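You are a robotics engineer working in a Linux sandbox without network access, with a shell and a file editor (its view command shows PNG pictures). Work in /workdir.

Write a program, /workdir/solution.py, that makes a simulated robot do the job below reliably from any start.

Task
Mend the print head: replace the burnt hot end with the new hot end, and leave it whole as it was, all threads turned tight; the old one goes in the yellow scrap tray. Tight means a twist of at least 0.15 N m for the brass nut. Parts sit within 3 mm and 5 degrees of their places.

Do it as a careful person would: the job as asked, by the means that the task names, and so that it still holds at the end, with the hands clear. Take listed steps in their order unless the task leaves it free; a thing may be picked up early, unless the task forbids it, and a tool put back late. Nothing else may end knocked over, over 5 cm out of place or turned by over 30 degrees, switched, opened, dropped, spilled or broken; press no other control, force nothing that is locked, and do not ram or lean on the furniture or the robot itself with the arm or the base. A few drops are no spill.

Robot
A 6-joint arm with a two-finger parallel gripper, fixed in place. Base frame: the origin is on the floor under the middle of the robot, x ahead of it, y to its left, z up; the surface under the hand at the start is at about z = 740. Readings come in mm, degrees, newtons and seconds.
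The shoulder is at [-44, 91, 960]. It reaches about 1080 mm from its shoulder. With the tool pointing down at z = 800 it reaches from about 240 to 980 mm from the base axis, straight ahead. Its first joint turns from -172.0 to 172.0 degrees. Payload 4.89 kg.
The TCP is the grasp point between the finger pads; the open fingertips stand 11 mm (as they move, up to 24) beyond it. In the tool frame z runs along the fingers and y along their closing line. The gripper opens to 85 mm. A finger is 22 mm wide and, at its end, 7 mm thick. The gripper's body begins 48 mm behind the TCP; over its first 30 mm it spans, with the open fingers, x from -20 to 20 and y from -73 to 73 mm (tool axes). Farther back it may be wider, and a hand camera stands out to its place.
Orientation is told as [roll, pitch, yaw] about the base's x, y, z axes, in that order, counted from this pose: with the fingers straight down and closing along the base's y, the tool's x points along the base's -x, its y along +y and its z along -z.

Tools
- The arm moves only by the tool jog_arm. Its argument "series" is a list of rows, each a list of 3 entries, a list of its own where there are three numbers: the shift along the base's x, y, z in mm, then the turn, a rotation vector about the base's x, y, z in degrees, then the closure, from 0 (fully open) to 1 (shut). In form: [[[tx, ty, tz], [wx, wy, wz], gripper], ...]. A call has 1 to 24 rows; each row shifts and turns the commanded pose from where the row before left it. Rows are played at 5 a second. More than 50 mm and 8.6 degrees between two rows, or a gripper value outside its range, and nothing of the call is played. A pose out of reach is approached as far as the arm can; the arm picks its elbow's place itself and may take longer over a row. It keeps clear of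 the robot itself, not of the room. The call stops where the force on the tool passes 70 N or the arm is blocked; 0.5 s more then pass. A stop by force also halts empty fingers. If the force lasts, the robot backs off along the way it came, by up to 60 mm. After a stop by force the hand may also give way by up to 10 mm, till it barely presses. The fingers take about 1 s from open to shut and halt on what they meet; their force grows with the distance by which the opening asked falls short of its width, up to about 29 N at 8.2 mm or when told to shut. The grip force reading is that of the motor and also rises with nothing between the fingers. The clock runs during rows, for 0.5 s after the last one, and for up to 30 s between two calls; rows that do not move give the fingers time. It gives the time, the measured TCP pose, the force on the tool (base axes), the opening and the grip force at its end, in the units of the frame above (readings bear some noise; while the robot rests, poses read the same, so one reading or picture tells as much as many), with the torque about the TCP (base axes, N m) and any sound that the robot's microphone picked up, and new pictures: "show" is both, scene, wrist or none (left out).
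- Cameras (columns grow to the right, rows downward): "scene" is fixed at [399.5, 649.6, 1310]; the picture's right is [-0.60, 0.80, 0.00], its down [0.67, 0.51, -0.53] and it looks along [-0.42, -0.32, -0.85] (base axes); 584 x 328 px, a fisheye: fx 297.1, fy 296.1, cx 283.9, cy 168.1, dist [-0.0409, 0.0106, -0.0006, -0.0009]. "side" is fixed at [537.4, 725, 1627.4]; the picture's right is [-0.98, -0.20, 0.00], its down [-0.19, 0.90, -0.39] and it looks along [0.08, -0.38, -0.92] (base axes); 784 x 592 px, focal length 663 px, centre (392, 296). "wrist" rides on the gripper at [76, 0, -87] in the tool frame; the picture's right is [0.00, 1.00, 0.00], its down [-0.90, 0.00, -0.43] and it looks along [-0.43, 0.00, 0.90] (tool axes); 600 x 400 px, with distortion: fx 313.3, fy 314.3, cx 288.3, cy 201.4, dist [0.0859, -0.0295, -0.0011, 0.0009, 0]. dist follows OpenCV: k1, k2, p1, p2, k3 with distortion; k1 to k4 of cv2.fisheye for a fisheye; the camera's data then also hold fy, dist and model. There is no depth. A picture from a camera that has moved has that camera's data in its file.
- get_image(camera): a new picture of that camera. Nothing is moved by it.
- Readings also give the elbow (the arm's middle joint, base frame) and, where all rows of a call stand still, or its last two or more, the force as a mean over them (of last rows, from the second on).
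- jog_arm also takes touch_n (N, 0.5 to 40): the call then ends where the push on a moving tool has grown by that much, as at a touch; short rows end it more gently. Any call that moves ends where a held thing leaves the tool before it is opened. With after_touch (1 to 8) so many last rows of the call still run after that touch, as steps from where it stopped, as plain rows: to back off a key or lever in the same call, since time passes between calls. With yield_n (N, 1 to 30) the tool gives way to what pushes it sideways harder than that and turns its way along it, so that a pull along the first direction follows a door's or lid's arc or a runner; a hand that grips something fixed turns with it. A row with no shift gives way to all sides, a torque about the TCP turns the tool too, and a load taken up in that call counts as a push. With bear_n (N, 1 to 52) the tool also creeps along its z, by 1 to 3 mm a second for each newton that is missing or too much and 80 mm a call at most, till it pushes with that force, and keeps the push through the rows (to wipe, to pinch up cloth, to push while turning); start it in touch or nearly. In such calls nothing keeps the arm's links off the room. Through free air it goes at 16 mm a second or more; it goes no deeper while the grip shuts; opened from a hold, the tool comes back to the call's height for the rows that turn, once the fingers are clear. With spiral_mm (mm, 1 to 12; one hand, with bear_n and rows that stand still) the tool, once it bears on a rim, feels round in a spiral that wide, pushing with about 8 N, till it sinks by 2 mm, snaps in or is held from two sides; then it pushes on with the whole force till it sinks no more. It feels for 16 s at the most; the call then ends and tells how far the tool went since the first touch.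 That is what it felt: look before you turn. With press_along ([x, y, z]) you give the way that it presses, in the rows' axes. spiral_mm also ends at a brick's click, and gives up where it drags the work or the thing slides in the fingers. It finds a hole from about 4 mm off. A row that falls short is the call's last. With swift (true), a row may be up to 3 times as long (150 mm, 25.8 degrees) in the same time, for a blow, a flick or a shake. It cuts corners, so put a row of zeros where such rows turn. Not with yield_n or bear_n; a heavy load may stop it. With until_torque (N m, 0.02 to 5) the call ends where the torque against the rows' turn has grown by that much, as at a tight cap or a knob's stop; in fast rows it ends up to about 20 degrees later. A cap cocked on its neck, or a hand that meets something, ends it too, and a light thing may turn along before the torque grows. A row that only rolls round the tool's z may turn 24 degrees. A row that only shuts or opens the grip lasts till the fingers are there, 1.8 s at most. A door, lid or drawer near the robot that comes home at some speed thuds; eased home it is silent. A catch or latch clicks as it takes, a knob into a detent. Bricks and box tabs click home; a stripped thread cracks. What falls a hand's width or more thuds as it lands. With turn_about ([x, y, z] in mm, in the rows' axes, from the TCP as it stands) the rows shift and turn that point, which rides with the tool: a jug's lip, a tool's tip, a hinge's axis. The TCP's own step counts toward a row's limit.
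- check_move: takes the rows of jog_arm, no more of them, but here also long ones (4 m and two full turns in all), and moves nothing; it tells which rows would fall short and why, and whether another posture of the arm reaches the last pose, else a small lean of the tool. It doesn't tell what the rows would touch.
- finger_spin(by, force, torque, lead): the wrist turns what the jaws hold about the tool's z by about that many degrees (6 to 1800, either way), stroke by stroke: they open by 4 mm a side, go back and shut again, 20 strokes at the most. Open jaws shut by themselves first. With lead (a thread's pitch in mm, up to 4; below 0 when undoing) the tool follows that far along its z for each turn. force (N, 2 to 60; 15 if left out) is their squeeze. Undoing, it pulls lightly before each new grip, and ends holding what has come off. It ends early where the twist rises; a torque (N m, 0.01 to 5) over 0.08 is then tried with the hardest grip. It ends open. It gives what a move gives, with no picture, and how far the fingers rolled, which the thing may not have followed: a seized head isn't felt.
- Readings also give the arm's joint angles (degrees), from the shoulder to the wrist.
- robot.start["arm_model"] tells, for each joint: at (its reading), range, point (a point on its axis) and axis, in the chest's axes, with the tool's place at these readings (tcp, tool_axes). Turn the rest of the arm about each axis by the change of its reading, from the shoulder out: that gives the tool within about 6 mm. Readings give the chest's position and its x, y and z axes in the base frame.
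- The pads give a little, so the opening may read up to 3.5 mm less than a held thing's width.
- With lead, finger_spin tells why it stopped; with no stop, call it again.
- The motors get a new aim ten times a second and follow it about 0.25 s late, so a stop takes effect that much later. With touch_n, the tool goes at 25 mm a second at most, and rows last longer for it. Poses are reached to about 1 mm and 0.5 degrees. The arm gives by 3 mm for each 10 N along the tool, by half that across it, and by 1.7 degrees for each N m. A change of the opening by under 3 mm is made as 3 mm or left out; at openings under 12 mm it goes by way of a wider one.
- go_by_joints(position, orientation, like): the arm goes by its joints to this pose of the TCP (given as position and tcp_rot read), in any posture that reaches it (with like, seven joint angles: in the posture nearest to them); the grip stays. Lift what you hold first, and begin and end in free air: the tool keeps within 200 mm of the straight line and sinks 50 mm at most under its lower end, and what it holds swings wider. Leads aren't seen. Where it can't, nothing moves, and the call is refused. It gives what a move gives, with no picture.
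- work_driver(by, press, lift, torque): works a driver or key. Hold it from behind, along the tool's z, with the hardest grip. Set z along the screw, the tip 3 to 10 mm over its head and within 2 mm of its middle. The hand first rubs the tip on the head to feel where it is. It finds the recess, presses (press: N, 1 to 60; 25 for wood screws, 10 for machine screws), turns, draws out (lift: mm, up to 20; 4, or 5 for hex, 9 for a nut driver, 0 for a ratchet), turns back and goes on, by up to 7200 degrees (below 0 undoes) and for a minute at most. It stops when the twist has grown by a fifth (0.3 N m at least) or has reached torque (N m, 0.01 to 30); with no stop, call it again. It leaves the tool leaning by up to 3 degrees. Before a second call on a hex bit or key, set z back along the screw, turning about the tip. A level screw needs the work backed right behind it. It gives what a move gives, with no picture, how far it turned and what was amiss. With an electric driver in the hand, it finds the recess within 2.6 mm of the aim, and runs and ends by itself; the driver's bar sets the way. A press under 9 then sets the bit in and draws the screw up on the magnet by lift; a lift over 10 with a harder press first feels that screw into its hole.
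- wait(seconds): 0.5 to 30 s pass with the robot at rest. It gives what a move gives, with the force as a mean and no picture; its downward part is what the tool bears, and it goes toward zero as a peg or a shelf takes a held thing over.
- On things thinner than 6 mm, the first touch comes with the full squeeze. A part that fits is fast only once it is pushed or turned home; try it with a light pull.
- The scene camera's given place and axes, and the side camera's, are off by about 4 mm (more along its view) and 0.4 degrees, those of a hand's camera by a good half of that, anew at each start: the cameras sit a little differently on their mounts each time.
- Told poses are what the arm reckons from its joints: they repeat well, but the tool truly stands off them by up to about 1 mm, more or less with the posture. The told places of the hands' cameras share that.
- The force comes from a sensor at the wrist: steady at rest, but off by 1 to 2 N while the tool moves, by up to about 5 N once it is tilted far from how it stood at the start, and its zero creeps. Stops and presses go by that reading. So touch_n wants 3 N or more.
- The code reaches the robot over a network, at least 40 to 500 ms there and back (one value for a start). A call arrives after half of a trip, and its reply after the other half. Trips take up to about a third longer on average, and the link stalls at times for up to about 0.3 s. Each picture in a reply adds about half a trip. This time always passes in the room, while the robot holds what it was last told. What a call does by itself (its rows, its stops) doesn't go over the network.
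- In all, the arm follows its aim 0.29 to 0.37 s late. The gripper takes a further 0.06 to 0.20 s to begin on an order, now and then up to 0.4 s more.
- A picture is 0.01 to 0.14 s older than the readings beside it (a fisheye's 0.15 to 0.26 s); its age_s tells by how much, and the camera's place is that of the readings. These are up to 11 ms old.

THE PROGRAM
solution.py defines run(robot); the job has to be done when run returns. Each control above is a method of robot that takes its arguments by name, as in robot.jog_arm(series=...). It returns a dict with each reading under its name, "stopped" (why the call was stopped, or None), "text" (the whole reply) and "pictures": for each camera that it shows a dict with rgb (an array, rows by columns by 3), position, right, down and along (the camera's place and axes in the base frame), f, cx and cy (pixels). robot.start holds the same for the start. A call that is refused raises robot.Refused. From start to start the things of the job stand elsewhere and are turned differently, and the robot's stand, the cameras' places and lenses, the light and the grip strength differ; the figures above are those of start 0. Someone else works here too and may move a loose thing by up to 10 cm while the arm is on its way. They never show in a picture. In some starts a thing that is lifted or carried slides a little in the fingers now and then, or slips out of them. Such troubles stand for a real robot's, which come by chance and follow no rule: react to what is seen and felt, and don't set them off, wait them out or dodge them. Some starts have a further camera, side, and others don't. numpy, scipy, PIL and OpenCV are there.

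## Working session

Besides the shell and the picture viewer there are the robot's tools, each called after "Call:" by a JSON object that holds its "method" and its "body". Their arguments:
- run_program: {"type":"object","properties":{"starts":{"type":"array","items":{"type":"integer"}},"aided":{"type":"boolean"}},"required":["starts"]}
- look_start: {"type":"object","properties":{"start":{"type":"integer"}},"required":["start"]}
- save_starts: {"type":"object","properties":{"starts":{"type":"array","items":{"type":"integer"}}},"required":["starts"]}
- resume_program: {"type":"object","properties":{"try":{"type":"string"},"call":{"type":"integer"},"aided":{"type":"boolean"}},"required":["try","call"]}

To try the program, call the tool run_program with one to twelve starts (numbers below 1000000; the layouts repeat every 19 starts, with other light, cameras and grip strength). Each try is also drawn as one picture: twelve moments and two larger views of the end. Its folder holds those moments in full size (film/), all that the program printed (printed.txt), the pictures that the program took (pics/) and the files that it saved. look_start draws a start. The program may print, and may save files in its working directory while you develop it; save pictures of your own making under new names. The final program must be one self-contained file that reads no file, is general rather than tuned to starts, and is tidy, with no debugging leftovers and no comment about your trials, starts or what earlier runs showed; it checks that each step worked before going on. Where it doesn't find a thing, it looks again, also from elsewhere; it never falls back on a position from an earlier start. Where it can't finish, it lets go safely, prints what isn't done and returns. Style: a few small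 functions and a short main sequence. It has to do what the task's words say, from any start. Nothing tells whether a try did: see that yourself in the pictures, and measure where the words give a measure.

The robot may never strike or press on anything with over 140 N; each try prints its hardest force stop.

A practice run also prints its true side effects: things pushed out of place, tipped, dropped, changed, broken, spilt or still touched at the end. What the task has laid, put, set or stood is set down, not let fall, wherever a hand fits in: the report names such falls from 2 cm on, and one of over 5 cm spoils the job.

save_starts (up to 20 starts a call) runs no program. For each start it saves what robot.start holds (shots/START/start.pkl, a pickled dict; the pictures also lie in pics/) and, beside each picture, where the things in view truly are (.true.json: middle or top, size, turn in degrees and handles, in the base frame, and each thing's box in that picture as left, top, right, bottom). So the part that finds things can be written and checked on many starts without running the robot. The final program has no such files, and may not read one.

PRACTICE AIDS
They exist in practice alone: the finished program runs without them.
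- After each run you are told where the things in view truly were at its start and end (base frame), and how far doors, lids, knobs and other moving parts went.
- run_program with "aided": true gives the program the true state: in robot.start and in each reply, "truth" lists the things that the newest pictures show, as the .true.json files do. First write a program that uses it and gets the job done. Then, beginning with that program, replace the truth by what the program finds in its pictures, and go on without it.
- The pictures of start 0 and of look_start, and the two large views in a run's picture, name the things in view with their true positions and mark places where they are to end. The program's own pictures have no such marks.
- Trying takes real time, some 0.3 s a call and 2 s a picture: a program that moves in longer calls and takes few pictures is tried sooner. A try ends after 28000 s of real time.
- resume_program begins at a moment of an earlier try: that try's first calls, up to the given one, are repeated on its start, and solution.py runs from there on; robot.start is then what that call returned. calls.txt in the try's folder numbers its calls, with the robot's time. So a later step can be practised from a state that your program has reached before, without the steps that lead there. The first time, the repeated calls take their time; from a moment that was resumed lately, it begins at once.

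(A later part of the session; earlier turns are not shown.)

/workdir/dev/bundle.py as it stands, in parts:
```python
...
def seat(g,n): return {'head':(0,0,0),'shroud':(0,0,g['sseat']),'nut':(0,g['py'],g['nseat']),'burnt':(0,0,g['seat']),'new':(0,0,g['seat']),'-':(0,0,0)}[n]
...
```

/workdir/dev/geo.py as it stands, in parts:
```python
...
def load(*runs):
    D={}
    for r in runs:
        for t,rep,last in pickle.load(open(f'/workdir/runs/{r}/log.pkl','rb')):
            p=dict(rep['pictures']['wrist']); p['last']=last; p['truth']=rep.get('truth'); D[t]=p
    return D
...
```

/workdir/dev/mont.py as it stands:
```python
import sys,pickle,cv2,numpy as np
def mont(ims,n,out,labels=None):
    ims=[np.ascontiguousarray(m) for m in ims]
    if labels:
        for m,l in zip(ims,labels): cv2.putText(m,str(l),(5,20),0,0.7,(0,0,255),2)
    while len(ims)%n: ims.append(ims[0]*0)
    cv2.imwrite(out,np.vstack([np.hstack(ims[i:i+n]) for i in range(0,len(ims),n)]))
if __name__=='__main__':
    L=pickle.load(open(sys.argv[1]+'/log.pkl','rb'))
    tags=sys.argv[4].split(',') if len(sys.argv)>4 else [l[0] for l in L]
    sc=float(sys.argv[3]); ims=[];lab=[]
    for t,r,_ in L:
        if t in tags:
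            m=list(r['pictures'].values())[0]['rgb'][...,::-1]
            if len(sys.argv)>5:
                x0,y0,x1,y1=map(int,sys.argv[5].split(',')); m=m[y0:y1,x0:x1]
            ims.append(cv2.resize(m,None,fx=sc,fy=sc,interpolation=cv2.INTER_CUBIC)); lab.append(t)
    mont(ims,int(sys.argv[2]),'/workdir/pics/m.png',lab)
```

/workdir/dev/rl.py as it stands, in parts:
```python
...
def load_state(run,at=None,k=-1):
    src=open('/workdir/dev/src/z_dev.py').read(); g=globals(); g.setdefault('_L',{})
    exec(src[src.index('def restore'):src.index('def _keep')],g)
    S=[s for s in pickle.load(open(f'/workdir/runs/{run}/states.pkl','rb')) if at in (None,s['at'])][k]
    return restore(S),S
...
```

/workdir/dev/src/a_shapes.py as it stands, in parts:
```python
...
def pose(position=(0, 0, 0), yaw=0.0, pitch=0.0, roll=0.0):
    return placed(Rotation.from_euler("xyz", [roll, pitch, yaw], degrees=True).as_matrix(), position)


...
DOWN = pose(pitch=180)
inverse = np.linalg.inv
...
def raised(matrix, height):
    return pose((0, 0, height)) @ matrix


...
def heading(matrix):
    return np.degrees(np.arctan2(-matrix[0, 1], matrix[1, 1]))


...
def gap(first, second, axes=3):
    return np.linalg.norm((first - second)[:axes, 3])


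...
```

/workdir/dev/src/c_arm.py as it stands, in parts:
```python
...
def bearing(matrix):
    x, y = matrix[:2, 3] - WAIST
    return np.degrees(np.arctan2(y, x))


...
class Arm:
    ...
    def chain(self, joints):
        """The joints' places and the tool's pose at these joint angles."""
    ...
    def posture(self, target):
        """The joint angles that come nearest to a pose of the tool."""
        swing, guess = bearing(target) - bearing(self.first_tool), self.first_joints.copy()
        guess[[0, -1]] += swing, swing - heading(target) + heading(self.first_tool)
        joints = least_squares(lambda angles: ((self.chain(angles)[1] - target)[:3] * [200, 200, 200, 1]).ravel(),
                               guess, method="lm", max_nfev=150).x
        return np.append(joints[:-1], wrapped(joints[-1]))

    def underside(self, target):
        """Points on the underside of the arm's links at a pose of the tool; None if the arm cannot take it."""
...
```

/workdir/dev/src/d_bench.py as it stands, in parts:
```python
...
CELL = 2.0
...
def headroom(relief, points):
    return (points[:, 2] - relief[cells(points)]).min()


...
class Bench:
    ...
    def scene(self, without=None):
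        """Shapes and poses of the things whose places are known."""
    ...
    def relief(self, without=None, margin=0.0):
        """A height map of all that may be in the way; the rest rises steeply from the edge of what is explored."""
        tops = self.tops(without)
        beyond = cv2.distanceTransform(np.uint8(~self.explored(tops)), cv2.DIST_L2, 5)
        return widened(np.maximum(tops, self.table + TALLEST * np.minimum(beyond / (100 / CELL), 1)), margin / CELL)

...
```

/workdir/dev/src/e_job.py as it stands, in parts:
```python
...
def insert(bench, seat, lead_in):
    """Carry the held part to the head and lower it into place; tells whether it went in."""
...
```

```bash
cd /workdir/dev; cat src/e_job.py; cat src/z_dev.py
```

```text
# ---------------------------------------------------------------- gripping and setting down

TRIES = 12
GAP = 14.0          # how much wider than a part the fingers open
HOVER = 40.0
MOST_TILT = 58.0
IN_HAND = np.array([3, 0.5, 3, 1, 5, 1])   # how far a held part may be off, in the tool's axes


def best_side(part, grasp, width, now_up):
    """The cost and the direction of the best side to have up when a part in this grasp is set down."""
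    ups = np.array(part.upright + part.halfway + [now_up])
    rank = np.repeat([0, 1, 2], [len(part.upright), len(part.halfway), 1])
    tilt, lean = slant(-grasp[:3, 2], ups), np.abs(90 - slant(grasp[:3, 1], ups))
    hand = np.vstack([fingers(width + GAP).corners, HAND[::4]])
    drop = (part.shape.corners @ ups.T).min(0) - (apply(grasp, hand) @ ups.T).min(0)
    cost = 200 * rank + 0.5 * tilt + lean + 5 * np.maximum(drop, 0) + 1e3 * ((tilt > MOST_TILT) | (lean > 25) | (drop > 6))
    return cost.min(), ups[cost.argmin()]


def grasps(part):
    """The ways to pinch a part as it lies, the best first: the tool's pose in its frame, and its width there."""
    up, options = part.place[2, :3], []
    for (point, line, width), side, angle in product(part.holds, (1, -1), range(0, 360, 5)):
        frame = pose(point) @ aligning(Y, side * line) @ pose(pitch=angle)
        tilt, lean = slant(-frame[:3, 2], up), abs(90 - slant(line, up))
        for depth, shift in product((10, 6, 3), (0, 8, -8)) if tilt < MOST_TILT and lean < 25 else ():
            grasp = frame @ pose((shift, 0, depth - tip_length(width)))
            off_centre = abs(shift) + np.linalg.norm(point - part.shape.centre)
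            cost = best_side(part, grasp, width, up)[0] + 0.6 * tilt + lean + off_centre - 4 * depth
            options.append((cost + np.random.uniform(0, 10), grasp, width))
    return [option[1:] for option in sorted(options, key=lambda option: option[0])]


def choose_grasp(bench, part):
    """The best grasp that has room, if need be with less to spare; with the width, the opening and a pose to start from."""
    options, scene, relief = grasps(part), bench.scene(part), bench.relief(margin=CELL)
    for (spare, margin), (grasp, width) in product(((GAP, 2), (8, 1), (5, -1)), options):
        tool = part.place @ grasp
        if (headroom(relief, apply(tool, HAND)) > 2
                and all(clearance(apply(tool, finger_points(opening)[::every]), scene, bench.table).min() > margin
                        for every in (20, 1) for opening in (width + spare, width))
                and part.shape.distance(apply(grasp, finger_points(width + 3))).min() > 0
                and bench.clear(tool, width, relief, -np.inf)):
            for back in range(20, 90, 10):
                if bench.clear(tool @ pose((0, 0, -back)), width + spare, relief, 3):
                    return grasp, width, width + spare, tool @ pose((0, 0, -back))
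    raise Failure(f"the {part.name} lies where the fingers cannot get at it")


def ready(bench, part):
    """Whether the part lies so that the fingers can take it in its grip for fitting."""
    if part.on_head is not None or part is bench.old:
        return part.on_head is not None
    place = part.facing(part.place, bearing(part.place) - heading(part.grip) if part is bench.nut else heading(part.place))
    level = pose(apply(place, part.shape.centre), heading(place)) @ pose(-part.shape.centre)
    if angle_between(place, level) > 12 or not bench.clear(level @ part.grip, part.width + GAP, bench.relief(part, CELL), 0.5):
        return False
    part.place = level
    return True


def reach_around(bench, part):
    """Bring the open fingers round a part that lies ready; tells whether it is still there."""
    arm, watched = bench.arm, part if part.on_head is None else bench.head

    def seen_at():
        if bench.track(watched, bench.look()):
            bench.scene()
            return part.place @ part.grip

    bench.scene()
    bench.travel(raised(part.place @ part.grip, HOVER))
    arm.set_width(part.width + GAP)
    target = seen_at()
    if target is None or not arm.settle(raised(target, HOVER)) or arm.feel(target) > 1.5:
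        return False
    closer = seen_at()
    return closer is not None and gap(closer, target) < 2.5 and arm.settle(closer)


def holding(bench):
    """Whether the part is still between the fingers; if it is not, it counts as lost."""
    if bench.held and abs(bench.arm.width - bench.held_width) > 3.5:
        let_go(bench).lost = True
    return bench.held is not None


def take_hold(bench, part, width):
    """Close the fingers on a part and lift it a little; tells whether it came along."""
    arm = bench.arm
    arm.set_width(0)
    bench.held, bench.in_hand, bench.held_width, part.on_head = part, inverse(arm.tool) @ part.place, width, None
    lifted = raised(arm.tool, 8)
    away = lifted @ pose((0, 0, -7 - slant(-lifted[:3, 2]) / 2))
    if holding(bench) and not arm.follow([lifted, away], 4, touch_n=7):
        let_go(bench).lost = True
    return holding(bench)


def let_go(bench):
    """Open the fingers and draw them back; returns the part."""
    arm, part = bench.arm, bench.held
    bench.scene()
    arm.set_width(bench.held_width + GAP)
    bench.held = None
    arm.move(arm.tool @ pose((0, 0, -30)), step=10)
    return part


def grab(bench, part):
    """Pick a part up, by its grip for fitting if it lies ready for that; tells whether it is in the hand."""
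    arm = bench.arm
    if part.lost:
        bench.locate(part)
    if ready(bench, part):
        if reach_around(bench, part):
            if part is bench.nut and part.on_head is not None:
                unscrew(bench)
            return take_hold(bench, part, part.width)
    else:
        grasp, width, opening, start = choose_grasp(bench, part)
        arm.set_width(opening)
        bench.travel(start)
        if arm.settle(start) and arm.feel(part.place @ grasp) < 3:
            return take_hold(bench, part, width)
    part.lost = True
    return False


def gripped_for_fitting(bench):
    off = bench.in_hand @ bench.held.grip
    return np.linalg.norm(off[:3, 3]) < 5 and angle_between(off, np.eye(4)) < 10


def first_clear(bench, spots, tool, width):
    """The tool's pose over the first spot where, turned some way, it has room; a part's top never faces outwards."""
    relief = bench.relief(bench.held, 2 * CELL)
    for spot in spots:
        for turn in sorted(range(-165, 181, 15), key=abs):
            target = spot @ pose(yaw=bearing(spot) + turn) @ tool
            outwards = bench.held and (target @ bench.in_hand)[:2, 2] @ unit(spot[:2, 3] - WAIST) > 0.3
            if not outwards and bench.clear(target, width, relief, -8):
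                return target
    raise Failure("there is no room for the hand on the table")


def set_down(bench, spots):
    """Lower the held part onto one of the spots, the best way up that its grasp allows; tells whether that worked."""
    arm, part = bench.arm, bench.held
    usual, grasp = gripped_for_fitting(bench), inverse(bench.in_hand)
    up = best_side(part, grasp, bench.held_width, (arm.tool @ bench.in_hand)[2, :3])[1]
    rest = aligning(up, Z) @ pose(-part.shape.centre)
    rest = pose((0, 0, -apply(rest, part.shape.corners)[:, 2].min()), -heading(rest @ part.grip)) @ rest
    goal = first_clear(bench, spots, rest @ grasp, bench.held_width + GAP) @ bench.in_hand
    bench.travel(goal @ grasp)
    if holding(bench):
        arm.feel(raised(goal @ grasp, -4), step=2)
    if not holding(bench):
        return False
    let_go(bench)
    part.place = goal
    if not (usual and bench.track(part, bench.look())):
        bench.locate(part)
    return True


# ---------------------------------------------------------------- the job

TIGHT_TORQUE, PROOF_TORQUE = 0.25, 0.18
TRAY_FLOOR = 4.0
THREAD_START = 6.0   # how far over its seat the nut meets the thread


def feel_table(bench):
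    """Measure the table's height with the fingertips."""
    arm, tips_down = bench.arm, first_clear(bench, bench.free_spots(), raised(DOWN, tip_length(25)), 25)
    bench.travel(raised(tips_down, 30))
    arm.set_width(25)
    if arm.feel(raised(tips_down, -20), step=1.5) < 2:
        raise Failure("the table was not felt")
    bench.table = arm.tool[2, 3] - tip_length(25)
    for base in bench.bases:
        base.place = at_height(base.place, bench.table)
    arm.move(raised(tips_down, 30))
    arm.set_width(FULL_WIDTH)


def calibrate(bench):
    """Find the camera's true place on the hand from three views of the head."""
    head = bench.head
    for _ in range(3):
        views = [bench.look_at(head.place, 125, heading(head.place) + turn) for turn in (-90, 0, 90)]
        place, support, mount = fit(views, HEAD, head.place, bench.scene(head),
                                    [*LEVEL[:2], 0, *LEVEL[3:], 3, 3, 5, 0.3, 0.3, 0.3], (24, 12, 6, 3, 3))
        if support > 0.55:
            head.place, bench.mount = place, bench.mount @ mount
            return
        bench.find(head)
    raise Failure("the print head could not be measured")


def get_ready(bench):
    bench.find(*bench.bases)
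    bench.look_at(bench.head.place, 300, bearing(bench.head.place), 50)
    feel_table(bench)
    calibrate(bench)
    view = bench.look_at(bench.spares.place, 150, bearing(bench.spares.place), 20)
    bench.track(bench.spares, view)
    if not bench.detect(bench.new, view, TRAY_FLOOR + 11.2):
        bench.new.place, bench.new.lost = bench.spares.place, True


def unscrew(bench):
    """Turn the nut, which lies between the fingers, off its stud."""
    arm, nut = bench.arm, bench.nut
    for _ in range(TRIES):
        if "come off" in arm.spin(-720):
            nut.place = arm.tool @ inverse(nut.grip)
            return
        arm.settle(at_height(nut.place @ nut.grip, arm.tool[2, 3]))
    raise Failure("the nut did not come off")


def tighten(bench):
    """Turn the nut, which is held on its stud, down; tells whether it withstands the proof twist."""
    arm, nut, tight = bench.arm, bench.nut, False
    for _ in range(6):
        stop = arm.spin(720, torque=TIGHT_TORQUE)
        if stop:
            break
        arm.settle(at_height(bench.head.place @ nut.seat @ nut.grip, arm.tool[2, 3]))
    if "twist" in stop:
        arm.set_width(0)
        arm.jog([(np.zeros(3), -Z)] * 6, until_torque=PROOF_TORQUE)
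        tight = "torque" in (arm.reading["stopped"] or "")
    return tight


def check_hold(bench, view):
    """Measure how the held part sits in the fingers."""
    part, turn = bench.held, np.abs(bench.in_hand[:3, :3].T)
    spread = np.append(turn @ IN_HAND[:3], turn @ IN_HAND[3:] * (part is not bench.nut))
    place, support, _ = fit([view], part.shape, view.tool @ bench.in_hand, bench.scene(part), spread)
    if support > 0.35:
        bench.in_hand = inverse(view.tool) @ place


def insert(bench, seat, lead_in):
    """Carry the held part to the head and lower it into place; tells whether it went in."""
    arm, head = bench.arm, bench.head
    bench.travel(head.place @ seat @ inverse(bench.in_hand))
    for _ in range(TRIES):
        if not holding(bench):
            return False
        view = bench.look()
        check_hold(bench, view)
        if not bench.track(head, view):
            bench.find(head)
            bench.travel(head.place @ seat @ inverse(bench.in_hand))
            continue
        if not gripped_for_fitting(bench):
            return False
        target = head.place @ seat @ inverse(bench.in_hand)
        if gap(arm.tool, raised(target, lead_in)) < 1.0:
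            if arm.feel(raised(target, -1.5), step=1.2) > 6 and holding(bench):
                arm.jog(STILL, bear_n=5, spiral_mm=4)
            if arm.tool[2, 3] - target[2, 3] < 4.5:
                return holding(bench)
            arm.move(raised(arm.tool, 3))
        arm.settle(raised(target, lead_in))
    return False


def seated(bench, part):
    """Whether the part that was just let go is seen to sit in its place on the head."""
    view = bench.look()
    part.place = bench.head.place @ part.seat
    if bench.track(bench.head, view) and bench.track(part, view, np.array([3, 3, 3, 4, 4, 4])):
        bench.note_if_fitted(part)
    if part.on_head is None:
        bench.locate(part)
    return part.on_head is not None and gap(part.on_head, part.seat) < 2.5


def put_aside(bench, part):
    for _ in range(TRIES):
        if grab(bench, part) and set_down(bench, bench.free_spots()):
            return
    raise Failure(f"the {part.name} could not be put aside")


def in_tray(bench, part):
    if part.lost:
        bench.locate(part)
    return (np.abs(apply(inverse(bench.scrap.place) @ part.place, part.shape.corners)) < (65, 58, 35)).all()


def scrap(bench, part):
    tray = bench.scrap
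    for _ in range(TRIES):
        if grab(bench, part):
            if not bench.track(tray, bench.look_at(tray.place, 90, bearing(tray.place), 25)):
                bench.find(tray)
            if holding(bench):
                set_down(bench, [pose(apply(tray.place, (0, 0, TRAY_FLOOR)))])
        if in_tray(bench, part):
            return
    raise Failure(f"the {part.name} is not in the scrap tray")


def refit(bench, part, lead_in):
    screwed = part is bench.nut
    for _ in range(TRIES):
        if not grab(bench, part):
            continue
        if gripped_for_fitting(bench) and insert(bench, raised(part.seat, THREAD_START * screwed), lead_in):
            fast = tighten(bench) if screwed else True
            let_go(bench)
            if seated(bench, part) and fast:
                return
        elif holding(bench):
            set_down(bench, bench.free_spots())
    raise Failure(f"the {part.name} is not fitted")


def withdraw(bench):
    """Put down what is still in the hand and take the hand away."""
    arm = bench.arm
    if bench.held:
        arm.feel(at_height(arm.tool, bench.table))
        let_go(bench)
    arm.move(within_reach(at_height(arm.tool, max(arm.tool[2, 3], bench.table + 220))))


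def run(robot):
    bench = Bench(robot)
    try:
        get_ready(bench)
        put_aside(bench, bench.nut)
        put_aside(bench, bench.shroud)
        scrap(bench, bench.old)
        refit(bench, bench.new, lead_in=16)
        refit(bench, bench.shroud, lead_in=18)
        refit(bench, bench.nut, lead_in=7)
    except (Failure, robot.Refused) as trouble:
        print("The print head is not mended:", trouble)
    withdraw(bench)


# ================= development logging
import pickle as _pk, time as _tm, sys as _sys, zlib as _zl
_L = {'views': [], 'txt': [], 'truth': {}, 'n': 0, 'ev': [], 'search': [], 'drops': {}}
def _say(*a):
    _L['txt'].append(' '.join(str(x) for x in a))
def _f(m): return f"({m[0,3]:.1f},{m[1,3]:.1f},{m[2,3]:.1f}|{heading(m):.0f} t{slant(m[:3,2]):.0f})"
def _tag(depth=2):
    st = []; f = _sys._getframe(depth)
    while f and f.f_code.co_name != 'run':
        if not f.f_code.co_name.startswith(('_', '<')) and f.f_code.co_name not in ('jog', 'follow', 'move', 'look_from', 'call'): st.append(f.f_code.co_name)
        f = f.f_back
    return '.'.join(st[::-1])
class _Spy:
    def __init__(s, r):
        s.r = r; s.start = r.start; s.Refused = r.Refused; s.last = r.start
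        s.rng = np.random.default_rng(_zl.crc32(str(r.start['position']).encode() + r.start['pictures']['wrist']['rgb'].tobytes()[:999]) + DEV.get('seed', 0)) if 'pictures' in r.start and r.start['pictures'] else np.random.default_rng(0)
    def __getattr__(s, name):
        def call(**kw):
            tag = _tag(1); B = _B[0] if _B else None
            if name == 'jog_arm' and B and B.held and DEV.get('drop') and tag.endswith(('travel', 'take_hold')) and len(kw['series']) > 3 and B.arm.width > 5:
                key = (B.held.name, tag.split('.')[0])
                if _L['drops'].get(key, 0) < DEV.get('most', 1) and s.rng.random() < DEV['drop'] * (0.2 if tag.endswith('take_hold') else 1) and B.held.name.split()[0] in DEV.get('parts', 'brass fan burnt new'):
                    _L['drops'][key] = _L['drops'].get(key, 0) + 1
                    rows = kw['series']; k = int(s.rng.integers(1, len(rows))); c = 1 - (B.arm.width + 8) / 85
                    s.r.jog_arm(series=rows[:max(k - 1, 0)] + [[a, b, c] for a, b, _ in rows[max(k - 1, 0):k + 2]]); _L['n'] += 1
                    kw = dict(series=[[[0, 0, 0], [0, 0, 0], 1.0]] * 2)
                    r = s.r.jog_arm(**kw); _L['n'] += 1; s.last = r
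                    _say(_L['n'], '## DROP', key, r['position'], r['width']); _L['ev'].append(f"drop@{_L['n']}")
                    return dict(r, stopped='dev drop')
            r = getattr(s.r, name)(**kw); _L['n'] += 1
            for t in r.get('truth') or []:
                if 'centre' in t and name == 'get_image':
                    o = _L['truth'].get(t['name'])
                    if o and t['name'] in ('spare print head', 'yellow scrap tray', 'spares tray', 'leaflet') and np.linalg.norm(np.subtract(o['centre'], t['centre'])) > 2.5:
                        _say('   ## MOVED', t['name'], o['centre'], o['yaw'], '->', t['centre'], t['yaw']); _L['ev'].append(f"moved {t['name']}@{_L['n']}")
                    _L['truth'][t['name']] = t
            if name == 'get_image':
                p = {k: v for k, v in r['pictures']['wrist'].items() if k != 'rgb'}
                _L['views'].append(dict(p, n=_L['n'], tag=tag, last={k: v for k, v in s.last.items() if k not in ('pictures', 'truth')}, truth=r.get('truth'), est={t.name: None if t.place is None else t.place.copy() for t in B.bases + B.parts}, known=[t.name for t in B.bases + B.parts if t.place is not None and not t.lost], mount=B.mount.copy(), gains=B.gains, held=B.held and B.held.name, table=B.table))
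                _say(_L['n'], tag, 'PIC')
            elif 'position' in r:
                s.last = r
                _say(_L['n'], tag, f"t{r['time']:.0f}", r['position'], r['tcp_rot'], 'F', r['contact_force'], 'w', r['width'], ('STOP ' + r['stopped'][:70]) if r['stopped'] else '', ('rolled %s' % r.get('fingers rolled')) if name == 'finger_spin' else '')
                if r['stopped'] and 'left the tool' in r['stopped']: _L['ev'].append(f"slip@{_L['n']}"); _say('   ## SLIP', B.held and B.held.name)
                if 'spiral_mm' in kw: _L['ev'].append(f"spiral {B.held.name.split()[0]}")
            return r
        return call
_B = []
_init, _judge, _run, _search, _hints, _choose, _hold, _look = Bench.__init__, Bench.judge, run, search, Bench.hints, choose_grasp, check_hold, Bench.look
def _i(self, robot): _init(self, robot); _B.append(self)
Bench.__init__ = _i
def _lk(self):
    v = _look(self); v.index = len(_L['views']) - 1; return v
Bench.look = _lk
def _true(thing, place):
    t = _L['truth'].get({'print head': 'spare print head', 'scrap tray': 'yellow scrap tray'}.get(thing.name, thing.name))
    if not t: return ''
    d = apply(place, thing.shape.centre) - t['centre']
    return f"true yaw {t['yaw']-90:.0f} t{t['tilt']} err {np.round(d, 1).tolist()}"
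def _j(self, thing, view, guess, *a, **k):
    out = place, q = _judge(self, thing, view, guess, *a, **k)
    _say('      judge', thing.name, _f(place), f"q {q:.2f} moved {gap(place, guess):.1f}", _true(thing, place))
    return out
Bench.judge = _j
def search(views, shape, spot, scene, table):
    B = _B[0]; part = [p for p in B.parts if p.shape is shape][0]; t0 = _tm.process_time()
    both = list(_search(views, shape, spot, scene, table)); out = both[::-1] if both[1][1] > 1.25 * both[0][1] else both
    _L['search'].append(dict(views=[v.index for v in views], part=part.name, spot=spot, table=table, found=out, truth=_L['truth'].get(part.name), scene={t.name: t.place.copy() for t in B.bases + B.parts if t.place is not None and not t.lost}))
    _say('   ## search', len(_L['search']) - 1, part.name, _f(out[0][0]), 'q', [round(float(o[1]), 2) for o in out[:3]], _true(part, out[0][0]), f"{_tm.process_time()-t0:.0f}s")
    return both
def _h(self, part, view):
    for spot in _hints(self, part, view):
        t = _L['truth'].get(part.name); _say('      hint', _f(spot), t and t['centre']); yield spot
Bench.hints = _h
def choose_grasp(bench, part):
    t0 = _tm.process_time(); g, w, o, st = _choose(bench, part); c, up = best_side(part, g, w, part.place[2, :3])
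    _say('   ## grasp', part.name, 'w', w, o, f"tilt {slant(-(part.place @ g)[:3, 2]):.0f} cost {c:.0f} up {np.round(up, 1).tolist()} laytilt {slant(-g[:3, 2], up):.0f} {_tm.process_time()-t0:.0f}s"); return g, w, o, st
def check_hold(bench, view):
    _hold(bench, view); off = bench.in_hand @ bench.held.grip
    _say('      hold', bench.held.name, np.round(off[:3, 3], 1).tolist(), np.round(turn_between(np.eye(4), off), 1).tolist(), _true(bench.held, view.tool @ bench.in_hand))
def _state(B):
    keep = ('place', 'lost', 'on_head')
    return dict(n=_L['n'], things={t.name: {k: getattr(t, k) for k in keep if hasattr(t, k)} for t in B.bases + B.parts}, table=B.table, mount=B.mount, gains=B.gains, bare=np.packbits(B.bare),
                held=B.held and B.held.name, in_hand=B.in_hand, held_width=B.held_width, arm={k: v for k, v in vars(B.arm).items() if k not in ('robot', 'reading')}, reading={k: v for k, v in B.arm.reading.items() if k not in ('pictures', 'truth')}, truth=dict(_L['truth']))
def restore(S, robot=None):
    real = Arm.__init__; Arm.__init__ = lambda s, r: None; B = Bench(robot); Arm.__init__ = real
    vars(B.arm).update(S['arm'], robot=robot, reading=robot.start if robot else S['reading'])
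    for t in B.bases + B.parts:
        vars(t).update(S['things'][t.name])
        if t.name == S['held']: B.held = t
    for k in ('table', 'mount', 'gains', 'in_hand', 'held_width'): setattr(B, k, S[k])
    B.bare = np.unpackbits(S['bare'])[:B.bare.size].reshape(B.bare.shape) > 0; _L['truth'] = dict(S['truth'])
    return B
def _keep(f):
    def _w(bench, *a, **k):
        _L.setdefault('states', []).append(dict(_state(bench), at=f.__name__, part=a[0].name if a and isinstance(a[0], Thing) else bench.held and bench.held.name)); return f(bench, *a, **k)
    return _w
grab, set_down, insert, withdraw, choose_grasp = map(_keep, (grab, set_down, insert, withdraw, choose_grasp))
def run(robot):
    t0 = _tm.process_time(); spy = _Spy(robot)
    try: (DEV.get('run') or _run)(spy)
    finally:
        open('dev.txt', 'w').write('\n'.join(_L['txt']) + '\n'); _pk.dump(_L['views'], open('views.pkl', 'wb')); _pk.dump(_L['search'], open('search.pkl', 'wb')); _pk.dump(_L.get('states'), open('states.pkl', 'wb'))
        print(f"t {spy.last['time']:.0f} cpu {_tm.process_time()-t0:.0f} pics {len(_L['views'])}", ' '.join(_L['ev']))
```

```bash
cd /workdir/dev; cat rl.py; cat t_plan.py; cat ev; cat lg; ls /workdir; ls /workdir/runs 2>/dev/null | tail -30; nproc
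```

```text
import pickle,cv2,numpy as np,glob,sys,time
from mont import mont
exec(''.join(open(f).read() for f in sorted(glob.glob('/workdir/dev/src/[a-e]_*.py'))))
np.set_printoptions(precision=2,suppress=True,linewidth=200)
def tool_pose(r):
    a,b,c=r['tcp_rot']; return pose(r['position'],c,b,a)@DOWN
def recs(run):
    L=pickle.load(open(f'/workdir/runs/{run}/views.pkl','rb'))
    F=[f for f in sorted(glob.glob(f'/workdir/runs/{run}/pics/*_wrist.png')) if not f.endswith('000_wrist.png')]
    if len(F)!=len(L): print('pics',len(F),len(L))
    for p,f in zip(L,F): p['file']=f
    return L
def V(p,mount=None,gains=None):
    q=dict(p,rgb=cv2.imread(p['file'])[...,::-1].copy())
    return View(q,tool_pose(p['last']),p['last']['width'],p['mount'] if mount is None else mount,gains if gains is not None else p['gains'] if p['gains'] is not None else white_balance(q['rgb']))
def overlay(v,scene,scale=2,crop=None,hand=False,size=None,only=None):
    m=np.clip(v.image[...,::-1]-20,0,255); m=cv2.resize((255*(m/255.)**0.7).astype(np.uint8),None,fx=scale,fy=scale,interpolation=cv2.INTER_CUBIC)
    def dot(uv,c):
        for u in (uv+0.5)*scale-0.5: cv2.circle(m,(int(u[0]*16),int(u[1]*16)),12,c,-1,cv2.LINE_AA,4)
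    for i,(s,p) in enumerate(scene[:only]):
        e=edges_of(v,s,p,scene[:i]+scene[i+1:],3)
        if e is None: continue
        uv=v.project(apply(p,e[0])); good=(e[3]*(abs(e[2])<1)).max(1)>0.15
        dot(uv[good],(0,255,0)); dot(uv[~good],(255,0,255))
    if hand:
        s,p=v.hand; pts,_,_=s.outline(apply(np.linalg.inv(p),v.eye),2); dot(v.project(apply(p,pts)),(255,255,0))
    if size:
        s,p=scene[0]; c=v.project(apply(p,s.corners.mean(0))).astype(int); x=np.clip(c[0]-size//2,0,600-size); y=np.clip(c[1]-size//2,0,400-size); crop=(x,y,x+size,y+size)
    if crop: m=m[crop[1]*scale:crop[3]*scale,crop[0]*scale:crop[2]*scale]
    return m

def load_state(run,at=None,k=-1):
    src=open('/workdir/dev/src/z_dev.py').read(); g=globals(); g.setdefault('_L',{})
    exec(src[src.index('def restore'):src.index('def _keep')],g)
    S=[s for s in pickle.load(open(f'/workdir/runs/{run}/states.pkl','rb')) if at in (None,s['at'])][k]
    return restore(S),S
SHAPES={'print head':HEAD,'scrap tray':SCRAP_TRAY,'spares tray':SPARES_TRAY,'brass nut':NUT,'fan shroud':SHROUD,'burnt hot end':BURNT,'new hot end':NEW}
_rc={}
def case(run,k):
    if run not in _rc: _rc[run]=recs(run),pickle.load(open(f'/workdir/runs/{run}/search.pkl','rb'))
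    L,S=_rc[run]; s=dict(S[k]); s['V']=[V(L[i]) for i in s['views']]; s['shape']=SHAPES[s['part']]; s['S']=[(SHAPES[n],p) for n,p in s['scene'].items()]
    return s
def crop(v,img,c,half,size=250):
    u=v.project(np.array(c,float)); h=half*313/np.linalg.norm(v.eye-c); k=size/(2*h)
    M=np.array([[k,0,size/2-k*u[0]],[0,k,size/2-k*u[1]]])
    return cv2.warpAffine(img,M,(size,size),flags=cv2.INTER_LINEAR),M
def rgb8(v): return (255*(np.clip(v.image[...,::-1]-20,0,255)/255.)**0.7).astype(np.uint8)
def draw(v,m,M,shape,place,scene,col=(0,255,0)):
    e=edges_of(v,shape,place,scene,3)
    if e is None: return
    good=(e[3]*(abs(e[2])<1)).max(1)>0.15
    for u,g in zip(v.project(apply(place,e[0]))@M[:,:2].T+M[:,2],good): cv2.circle(m,(int(u[0]*16),int(u[1]*16)),14,col if g else (255,0,255),-1,cv2.LINE_AA,4)
import sys; sys.path.insert(0,'/workdir/dev')
from rl import *
from multiprocessing import Pool
cv2.setNumThreads(1)
B,S=load_state('018_start1','choose_grasp',-1)
B.nut.on_head=None; B.nut.lost=False; B.scene()
def one(seed):
    rng=np.random.default_rng(seed); part=B.nut
    sk=part.shape.skin(2)
    while True:
        up=[Z,Z,-Z,X][rng.integers(4)]
        r=pose(yaw=rng.uniform(0,360))@aligning(np.array(up,float),Z)@pose(-part.shape.centre); r=raised(r,-apply(r,part.shape.corners)[:,2].min())
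        z=[13.1,32.1,36.4,0][rng.integers(4)]; xy=rng.uniform(-90,90,2)
        P=B.head.place@pose((*xy,z+0.1))@r
        pts=apply(P,sk); d=np.min([sh.distance(apply(inverse(pl),pts)) for sh,pl in B.scene(part)],0)
        c=apply(B.head.place,(*xy,z-1)); under=min(sh.distance(apply(inverse(pl),c)) for sh,pl in B.scene(part))
        if d.min()>-0.2 and (under<0 or z==0) and np.sort(d[pts[:,2]>pts[:,2].min()+3])[0]<8 and not (z<20 and -77<xy[0]<32 and abs(xy[1])<55): break
    part.place=P; txt=f"z{z} ({xy[0]:.0f},{xy[1]:.0f}) up{np.round(up).astype(int).tolist()}"
    if ready(B,part): return txt+' ready'
    try: t0=time.time(); g,w,o,st=choose_grasp(B,part); return txt+f" w{w} o{o-w:.0f} t{slant(-st[:3,2]):.0f} {time.time()-t0:.0f}s"
    except Failure: return txt+' FAIL'
R=Pool(2).map(one,range(60),1); print('; '.join(sorted(R)).replace(', ',','))
#!/bin/bash
for r in "$@"; do echo "== $r"; awk '/^[0-9]/{n=$1} /##/{sub(/^[0-9]* *## /,""); print n, $0}' /workdir/runs/$r/dev.txt | sed 's/, /,/g; s/\.[0-9]\([],|]\)/\1/g; s/-0\([],]\)/0\1/g; s/ hot end//; s/fan //; s/brass //; s/ [0-9]*s$//; s/search/S/; s/true yaw/T/; s/grasp [a-z]* w/  G/; s/laytilt/lay/; s/\.0 / /; s/q \[0\.\([0-9]*\),0\.\([0-9]*\)\]/q\1,\2/' | cut -c1-110; done
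#!/bin/bash
# lg run from to [exclude]
awk -v a=$2 -v b=$3 '/^[0-9]/{n=$1} n>=a&&n<=b' /workdir/runs/$1/dev.txt | sed 's/reach_around/ra/; s/stopped in row [0-9]*: the force on the tool changed.*/TOUCH/; s/^\([0-9]*\) [a-z_.]*\.\([a-z_]*\.[a-z_]*\) /\1 \2 /; s/      judge/  J/; s/, /,/g; s/\.0\([],]\)/\1/g; s/-0\([],]\)/0\1/g' | grep -v "${4:-XXXX}" | cut -c1-150
dev
pics
runs
shots
solution.py
start0
014_start8
015_start8
016_start6
017_start6
018_start0
018_start1
018_start2
018_start3
019_start32
019_start33
019_start34
019_start35
019_start36
019_start37
019_start5
019_start8
020_start0
020_start1
020_start2
020_start3
020_start4
020_start7
021_start10
021_start11
021_start12
021_start14
021_start2
021_start3
021_start7
021_start9
2
```

```bash
cd /workdir/dev; ls /workdir/runs/021_start11 /workdir/shots | head -50; cat /workdir/runs/021_start11/printed.txt | head -20; ./ev 021_start11 | head -30
cat > /tmp/a.py <<'E'
import sys; sys.path.insert(0,'/workdir/dev')
from rl import *
SS=pickle.load(open('/workdir/runs/021_start11/states.pkl','rb'))
print([(i,s['at'],s['part']) for i,s in enumerate(SS)])
k=[i for i,s in enumerate(SS) if s['part']=='burnt hot end'][0]
B,S=load_state('021_start11',None,k)
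B.scene()
print(B.head.place, bearing(B.head.place), heading(B.head.place), B.table)
for p in B.parts: print(p.name,p.place[:3,3])
print(B.arm.pivots, B.arm.axes, B.arm.limits)
for n,t in S['truth'].items(): print(n,t.get('centre'),t.get('size'),t.get('yaw'))
E
OMP_NUM_THREADS=1 python3 /tmp/a.py
```

```text
/workdir/runs/021_start11:
calls.txt
dev.txt
film
film.png
pics
printed.txt
search.pkl
solution.py
states.pkl
views.pkl

/workdir/shots:
0
1
10
11
12
13
14
15
16
17
18
2
3
4
5
6
7
8
9
The print head is not mended: the burnt hot end is not in the scrap tray
t 1082 cpu 125 pics 100 drop@37 slip@64 moved leaflet@126 moved leaflet@137 moved leaflet@143 moved leaflet@154 moved leaflet@162 moved leaflet@173 moved leaflet@200 moved leaflet@219 moved leaflet@238 moved leaflet@257 moved leaflet@295
== 021_start11
37 DROP ('nut','put_aside') [535,586,802] 0.0
52 S 0 nut (561,603,740|81 t0) q45,45 T -185 t0 err [0,0,0]
64 SLIP nut
79 S 1 nut (505,578,754|135 t180) q45,45 T -242 t180 err [0,0,0]
79   G 25 39 tilt 50 cost 226 up [1,0,0] lay 40
103 S 2 nut (581,517,751|2 t90) q48,48 T -178 t90 err [0,0,0]
125 MOVED leaflet [418,374,873] 138 -> [423,379,873] 138.0
134 S 3 burnt (699,640,787|46 t0) q34,17 T 46 t0 err [-1,0,0]
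136 MOVED leaflet [423,379,873] 138 -> [427,383,873] 137.0
142 MOVED leaflet [427,383,873] 137 -> [430,387,873] 136.0
151 S 4 burnt (699,640,787|-134 t177) q35,18 T 46 t0 err [-1,0,0]
153 MOVED leaflet [430,387,873] 136 -> [432,389,873] 136.0
161 MOVED leaflet [432,389,873] 136 -> [437,391,873] 135.0
170 S 5 burnt (699,640,786|-134 t180) q34,34 T 46 t0 err [-1,1,0]
172 MOVED leaflet [437,391,873] 135 -> [439,393,873] 135.0
189 S 6 burnt (699,640,787|-134 t180) q35,17 T 46 t0 err [-1,1,0]
199 MOVED leaflet [442,393,873] 136 -> [444,395,873] 136.0
208 S 7 burnt (699,640,786|46 t0) q35,19 T 46 t0 err [-1,1,0]
218 MOVED leaflet [445,394,873] 136 -> [448,396,873] 136.0
227 S 8 burnt (699,640,787|46 t0) q34,15 T 46 t0 err [-1,1,0]
237 MOVED leaflet [449,396,873] 136 -> [452,398,873] 137.0
246 S 9 burnt (699,640,786|46 t0) q34,16 T 46 t0 err [-1,0,0]
256 MOVED leaflet [453,398,873] 137 -> [456,401,873] 137.0
265 S 10 burnt (699,640,787|46 t0) q34,22 T 46 t0 err [-1,0,0]
284 S 11 burnt (699,640,787|-134 t180) q35,35 T 46 t0 err [-1,0,0]
294 MOVED leaflet [458,402,873] 138 -> [461,405,873] 138.0
303 S 12 burnt (699,640,787|46 t0) q34,17 T 46 t0 err [-1,1,0]
322 S 13 burnt (699,640,786|46 t0) q35,35 T 46 t0 err [-1,1,0]
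341 S 14 burnt (699,640,787|-134 t180) q35,35 T 46 t0 err [-1,1,0]
[(0, 'grab', 'brass nut'), (1, 'set_down', 'brass nut'), (2, 'grab', 'brass nut'), (3, 'set_down', 'brass nut'), (4, 'grab', 'brass nut'), (5, 'choose_grasp', 'brass nut'), (6, 'set_down', 'brass nut'), (7, 'grab', 'fan shroud'), (8, 'set_down', 'fan shroud'), (9, 'grab', 'burnt hot end'), (10, 'grab', 'burnt hot end'), (11, 'grab', 'burnt hot end'), (12, 'grab', 'burnt hot end'), (13, 'grab', 'burnt hot end'), (14, 'grab', 'burnt hot end'), (15, 'grab', 'burnt hot end'), (16, 'grab', 'burnt hot end'), (17, 'grab', 'burnt hot end'), (18, 'grab', 'burnt hot end'), (19, 'grab', 'burnt hot end'), (20, 'grab', 'burnt hot end'), (21, 'withdraw', None)]
[[  0.69  -0.72   0.   699.  ]
 [  0.72   0.69  -0.   640.22]
 [  0.     0.     1.   740.  ]
 [  0.     0.     0.     1.  ]] 45.05489196505789 46.304223004932226 740.0
brass nut [581.19 517.91 751.92]
fan shroud [525.92 590.74 740.  ]
burnt hot end [699.   640.22 787.  ]
new hot end [718.81 419.26 755.2 ]
[[  59.9    0.   960. ]
 [  61.   138.   960. ]
 [  68.2    6.9 1384.9]
 [ 443.9    4.  1273.2]
 [ 444.9  131.  1273.2]
 [ 544.9  130.2 1173.1]] [[ 0.    0.    1.  ]
 [ 0.01  1.    0.  ]
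 [ 0.01  1.    0.  ]
 [-0.01 -1.    0.  ]
 [-1.    0.01  0.  ]
 [-0.   -0.   -1.  ]] [[-170.  170.]
 [ -95.  112.]
 [   2.  164.]
 [ -66.  273.]
 [-170.  170.]
 [-175.  175.]]
spare print head [692.0, 631.0, 780.0] [145.0, 135.0, 81.0] 136.0
new hot end [722.0, 422.0, 755.0] [22.0, 60.0, 22.0] 142.0
fan shroud [527.0, 590.0, 756.0] [108.0, 42.0, 33.0] 51.0
brass nut [575.0, 517.0, 752.0] [25.0, 25.0, 14.0] -88.0
burnt hot end [703.0, 642.0, 787.0] [22.0, 60.0, 22.0] 136.0
leaflet [417.0, 372.0, 873.0] [420.0, 193.0, 265.0] 139.0
spares tray [727.0, 428.0, 746.0] [115.0, 130.0, 12.0] 142.0
yellow scrap tray [490.0, 724.0, 752.0] [115.0, 130.0, 25.0] 122.0
yellow t-shirt [266.0, 906.0, 771.0] None None
```

Call:
{"method": "look_start", "body": {"start": 11}}

```text
time: 0.0
position: [544.9, 130.2, 1030.9]
tcp_rot: [0.0, 0.0, 0.2]
contact_force: [-0.1, -0.1, -0.1]
torque: [0.02, 0.0, 0.0]
width: 85.2
finger_force: 0.1
joint angles: [-0.4, 1.1, 0.0, 105.5, 106.5, 90.0, -0.6]
elbow: [67.9, 7.0, 1384.8]
chest position: [-0.1, -0.0, 960.0]
chest axes: [[1.0, 0.0004, 0.0], [-0.0004, 1.0, 0.0], [0.0, 0.0, 1.0]]
pictures: runs/022_start11/pics/000_scene.png, runs/022_start11/pics/000_wrist.png, runs/022_start11/pics/000_side.png
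```

View /workdir/runs/022_start11/pics/000_side.png

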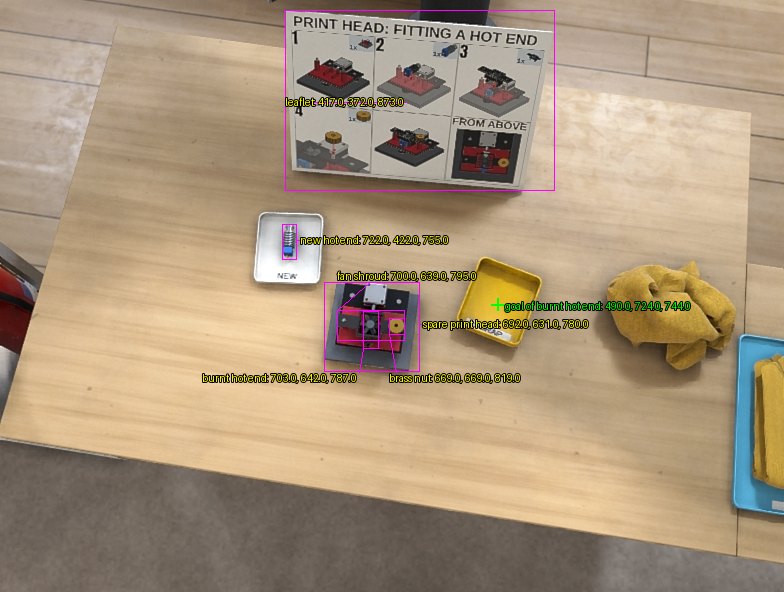

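```bash
cd /workdir/dev; ./lg 021_start11 118 128 
cat > /tmp/a.py <<'E'
import sys; sys.path.insert(0,'/workdir/dev')
from rl import *
B,S=load_state('021_start11',None,9)
B.scene()
lf=S['truth']['leaflet']
def info(tool):
    j=B.arm.posture(tool); pl,t=B.arm.chain(j)
    u=B.arm.underside(tool)
    return f"err {gap(t,tool):.1f} elbow {j[2]:.0f} elbowz {pl[2,2]:.0f} " + ('None' if u is None else f"head {headroom(rel,u):.0f}")
rel=B.relief(B.old,CELL)
for name,g in (('block',B.old.grip),('fins',B.new.grip),('nut',inverse(B.old.seat)@B.nut.seat@B.nut.grip),('shroud',inverse(B.old.seat)@B.shroud.seat@B.shroud.grip)):
    for h in (0,40,80): print(name,h,info(raised(B.old.place@g,h)))
for tilt in (5,10,15,20,30):
    g=pose((22,0,0))@pose(pitch=-tilt)@pose((4.5,0,16.5))@DOWN
    print('tilt',tilt,[info(raised(B.old.place@g,h)) for h in (0,40)], (B.old.place@g)[:3,2])
E
OMP_NUM_THREADS=1 python3 /tmp/a.py
```

```text
118 ra.travel t511 [699.7,651.7,853.5] [0.1,-0.4,46.9] F [0.4,0.6,0.2] w 55.9 STOP stopped in row 16: the arm was blocked (upper arm on something outs
119 ra.set_width t512 [699.4,652.2,852.6] [0.1,-0.5,46.9] F [-0.4,-0.3,0.2] w 30.0  
120 seen_at.look PIC
  J print head (699.3,640,740.0|46 t0) q 0.57 moved 0.4 true yaw 46 t0 err [-1.1,0.2,0.1]
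121 ra.settle t515 [702.9,653.6,857.8] [0.1,-1,46.9] F [1.1,0.6,-1.3] w 30.0 STOP stopped in row 2: the arm was blocked (upper arm on something outsid
122 in_tray.locate t516 [700.5,652.6,897.9] [-0.1,-1.8,47] F [0.4,0.5,0.2] w 30.0  
123 locate.set_width t518 [700.7,652.2,900.7] [-0.1,-2,47] F [0.1,-0.7,0] w 84.7  
124 overviews.look_at t521 [631.5,582.3,990.7] [0,-1.6,47] F [-0.1,-0.3,-0.6] w 84.7  
125 look_at.travel t523 [637.2,577.7,999.5] [0,-0.1,45] F [-0.4,0.1,-0.2] w 84.7  
   ## MOVED leaflet [418,374,873] 138.0 -> [423,379,873] 138.0
126 look_at.look PIC
  J print head (699.4,640.8,740.0|46 t0) q 0.47 moved 0.8 true yaw 46 t0 err [-1,1,0.1]
  J scrap tray (489.1,725.6,740.0|32 t0) q 0.38 moved 2.2 true yaw 32 t0 err [-0.9,1.6,0.5]
  J spares tray (727.3,428.8,740.0|53 t0) q 0.63 moved 1.9 true yaw 52 t0 err [0.3,0.8,0]
      hint (700,642,820.2|-0 t0) [703,642,787]
127 look_at.travel t529 [671,589.2,895.6] [0.1,0.4,-179.9] F [-0.4,-0.3,0.4] w 84.7  
128 look_at.look PIC
block 0 err 4.9 elbow 0 elbowz 1004 None
block 40 err 7.7 elbow 0 elbowz 1024 None
block 80 err 11.4 elbow 0 elbowz 1043 None
fins 0 err 0.0 elbow 24 elbowz 1090 head -16
fins 40 err 0.0 elbow 20 elbowz 1096 head -11
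fins 80 err 0.0 elbow 12 elbowz 1090 head -15
nut 0 err 0.0 elbow 21 elbowz 1095 head -12
nut 40 err 0.0 elbow 14 elbowz 1093 head -13
nut 80 err 1.4 elbow 0 elbowz 1064 None
shroud 0 err 0.0 elbow 22 elbowz 1094 head -13
shroud 40 err 0.0 elbow 17 elbowz 1096 head -11
shroud 80 err 0.0 elbow 6 elbowz 1076 None
tilt 5 ['err 0.0 elbow 22 elbowz 1076 head -26', 'err 0.0 elbow 18 elbowz 1082 head -21'] [ 0.06  0.06 -1.  ]
tilt 10 ['err 0.0 elbow 35 elbowz 1115 head 3', 'err 0.0 elbow 33 elbowz 1128 head 12'] [ 0.12  0.13 -0.98]
tilt 15 ['err 0.0 elbow 44 elbowz 1139 head 20', 'err 0.0 elbow 42 elbowz 1154 head 31'] [ 0.18  0.19 -0.97]
tilt 20 ['err 0.0 elbow 51 elbowz 1154 head 27', 'err 0.0 elbow 50 elbowz 1171 head 44'] [ 0.24  0.25 -0.94]
tilt 30 ['err 0.0 elbow 61 elbowz 1170 head 4', 'err 0.0 elbow 61 elbowz 1190 head 35'] [ 0.35  0.36 -0.87]
```

```bash
cd /workdir/dev; grep -n -i "burnt\|old\b" src_v1/[de]_*.py | cut -c1-220 | head -20; grep -n -A32 "^def reach_around\|^def grab\|^def pick" src_v1/e_job.py | cut -c1-160 | head -70; for r in 019_start32 019_start33 019_start34 019_start35 019_start5 019_start8; do grep "refit.insert.feel" /workdir/runs/$r/dev.txt | head -2 | cut -c1-130; done
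```

```text
44:        self.old = Thing("burnt hot end", BURNT, 360, pose((0, 0, 47)), pose((0, 0, 22.6)) @ DOWN, 22)
46:        self.things = [self.head, self.scrap, self.spares, self.nut, self.shroud, self.old, self.new]
47:        self.mounted = [self.nut, self.shroud, self.old]
59:        """The TCP height at which the fingers and what they hold pass over the head."""
208:def take_hold(bench, part):
236:def check_hold(bench, view):
260:    check_hold(bench, bench.look())
281:        check_hold(bench, view)
302:            return take_hold(bench, nut)
323:        if take_hold(bench, part):
329:def scrap_old(bench):
331:        pick(bench, bench.old)
336:            if holding(bench) and set_down(bench, raised(bench.scrap.place, 4 - bench.old.foot)):
338:    raise Failure("the burnt hot end is not in the scrap tray")
360:        scrap_old(bench)
90 refit.insert.feel t400 [545.0, 371.6, 809.4] [-0.2, 0.2, 15.8] F [0.4, -0.2, 0.0] w 22.1 STOP stopped in row 15: the force on t
122 refit.insert.feel t471 [543.0, 371.9, 824.0] [-0.7, -0.3, 105.3] F [-0.3, 0.5, -0.3] w 42.2 STOP stopped in row 17: the force 
86 refit.insert.feel t374 [570.2, 425.8, 813.7] [-0.6, -0.3, 28.1] F [0.3, 0.8, 0.9] w 22.1 STOP stopped in row 10: the force on t
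103 refit.insert.feel t410 [570.9, 426.1, 824.8] [-0.4, 0.3, 117.4] F [0.3, 0.5, 1.0] w 41.9  
97 refit.insert.feel t390 [614.6, 573.5, 815.5] [-0.6, 0.4, 38.3] F [0.5, 0.2, 0.1] w 22.0 STOP stopped in row 12: the force on th
117 refit.insert.feel t427 [613.7, 572.6, 825.4] [-0.2, -0.2, 128.7] F [0.1, -0.8, 2.8] w 42.0  
85 refit.insert.feel t370 [516.0, 478.7, 814.4] [-0.1, -0.7, 57.4] F [-0.2, -0.2, 0.5] w 22.0 STOP stopped in row 10: the force on
103 refit.insert.feel t403 [516.4, 478.8, 825.6] [-0.3, -0.6, 147.7] F [0.1, -0.1, 1.1] w 41.9 STOP stopped in row 17: the force o
103 refit.insert.feel t398 [629.8, 564.9, 815.2] [0.4, -0.5, 81.3] F [0.5, -0.3, 0.6] w 21.8 STOP stopped in row 10: the force on 
122 refit.insert.feel t432 [629.0, 564.1, 826.2] [0.2, 0.1, 171.3] F [-0.3, -0.2, 1.9] w 42.1  
98 refit.insert.feel t417 [630.7, 399.6, 808.1] [-0.3, -0.2, 82.3] F [0.8, 0.5, 1.0] w 22.1 STOP stopped in row 15: the force on t
116 refit.insert.feel t451 [630.7, 399.6, 823.3] [0.6, -0.3, 172.5] F [0.5, 0.0, 1.1] w 42.1 STOP stopped in row 17: the force on grep: src_v1/e_job.py: No such file or directory
```

```bash
cd /workdir/dev; grep -h "unscrew.spin" /workdir/runs/019_start3[2-7]/dev.txt | sed 's/put_aside.grab.unscrew.spin//' | awk '{print $1,$5,$14,$15,$16,$17,$18,$19,$20,$21,$22,$23,$24}' | cut -c1-90 | head -14; grep -h "unscrew.spin" /workdir/runs/021_start12/dev.txt | sed 's/[a-z_]*.grab.unscrew.spin//' | awk '{print $1,$5,$14,$15,$16,$17,$18,$19,$20,$21,$22,$23,$24}' | cut -c1-90 | sed -n 4,9p; grep -h "blocked" /workdir/runs/0{18,19,20,21}*/dev.txt | grep -v "upper arm" | cut -c1-170 | head
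```

```text
29 841.6] 38.1 rolled -720.0        
31 844.2] 38.1 rolled -720.0        
35 845.7] 38.1 rolled -720.0        
37 851.5] 24.8 STOP it has come off its thread and is still
29 843.0] 38.1 rolled -720.0        
31 845.3] 38.1 rolled -720.0        
33 848.0] 38.1 rolled -720.0        
35 853.4] 24.8 STOP it has come off its thread and is still
33 842.4] 38.0 rolled -720.0        
35 845.1] 38.0 rolled -720.0        
37 846.9] 38.0 rolled -720.0        
41 852.4] 24.8 STOP it has come off its thread and is still
26 841.7] 37.6 rolled -720.0        
28 844.0] 37.6 rolled -720.0        
32 851.2] 25.0 STOP it has come off its thread and is still
62 847.3] 36.7 rolled -720.0        
64 848.7] 37.4 rolled -720.0        
66 850.1] 37.8 rolled -720.0        
70 851.6] 37.4 rolled -720.0        
72 853.1] 37.4 rolled -720.0        
```

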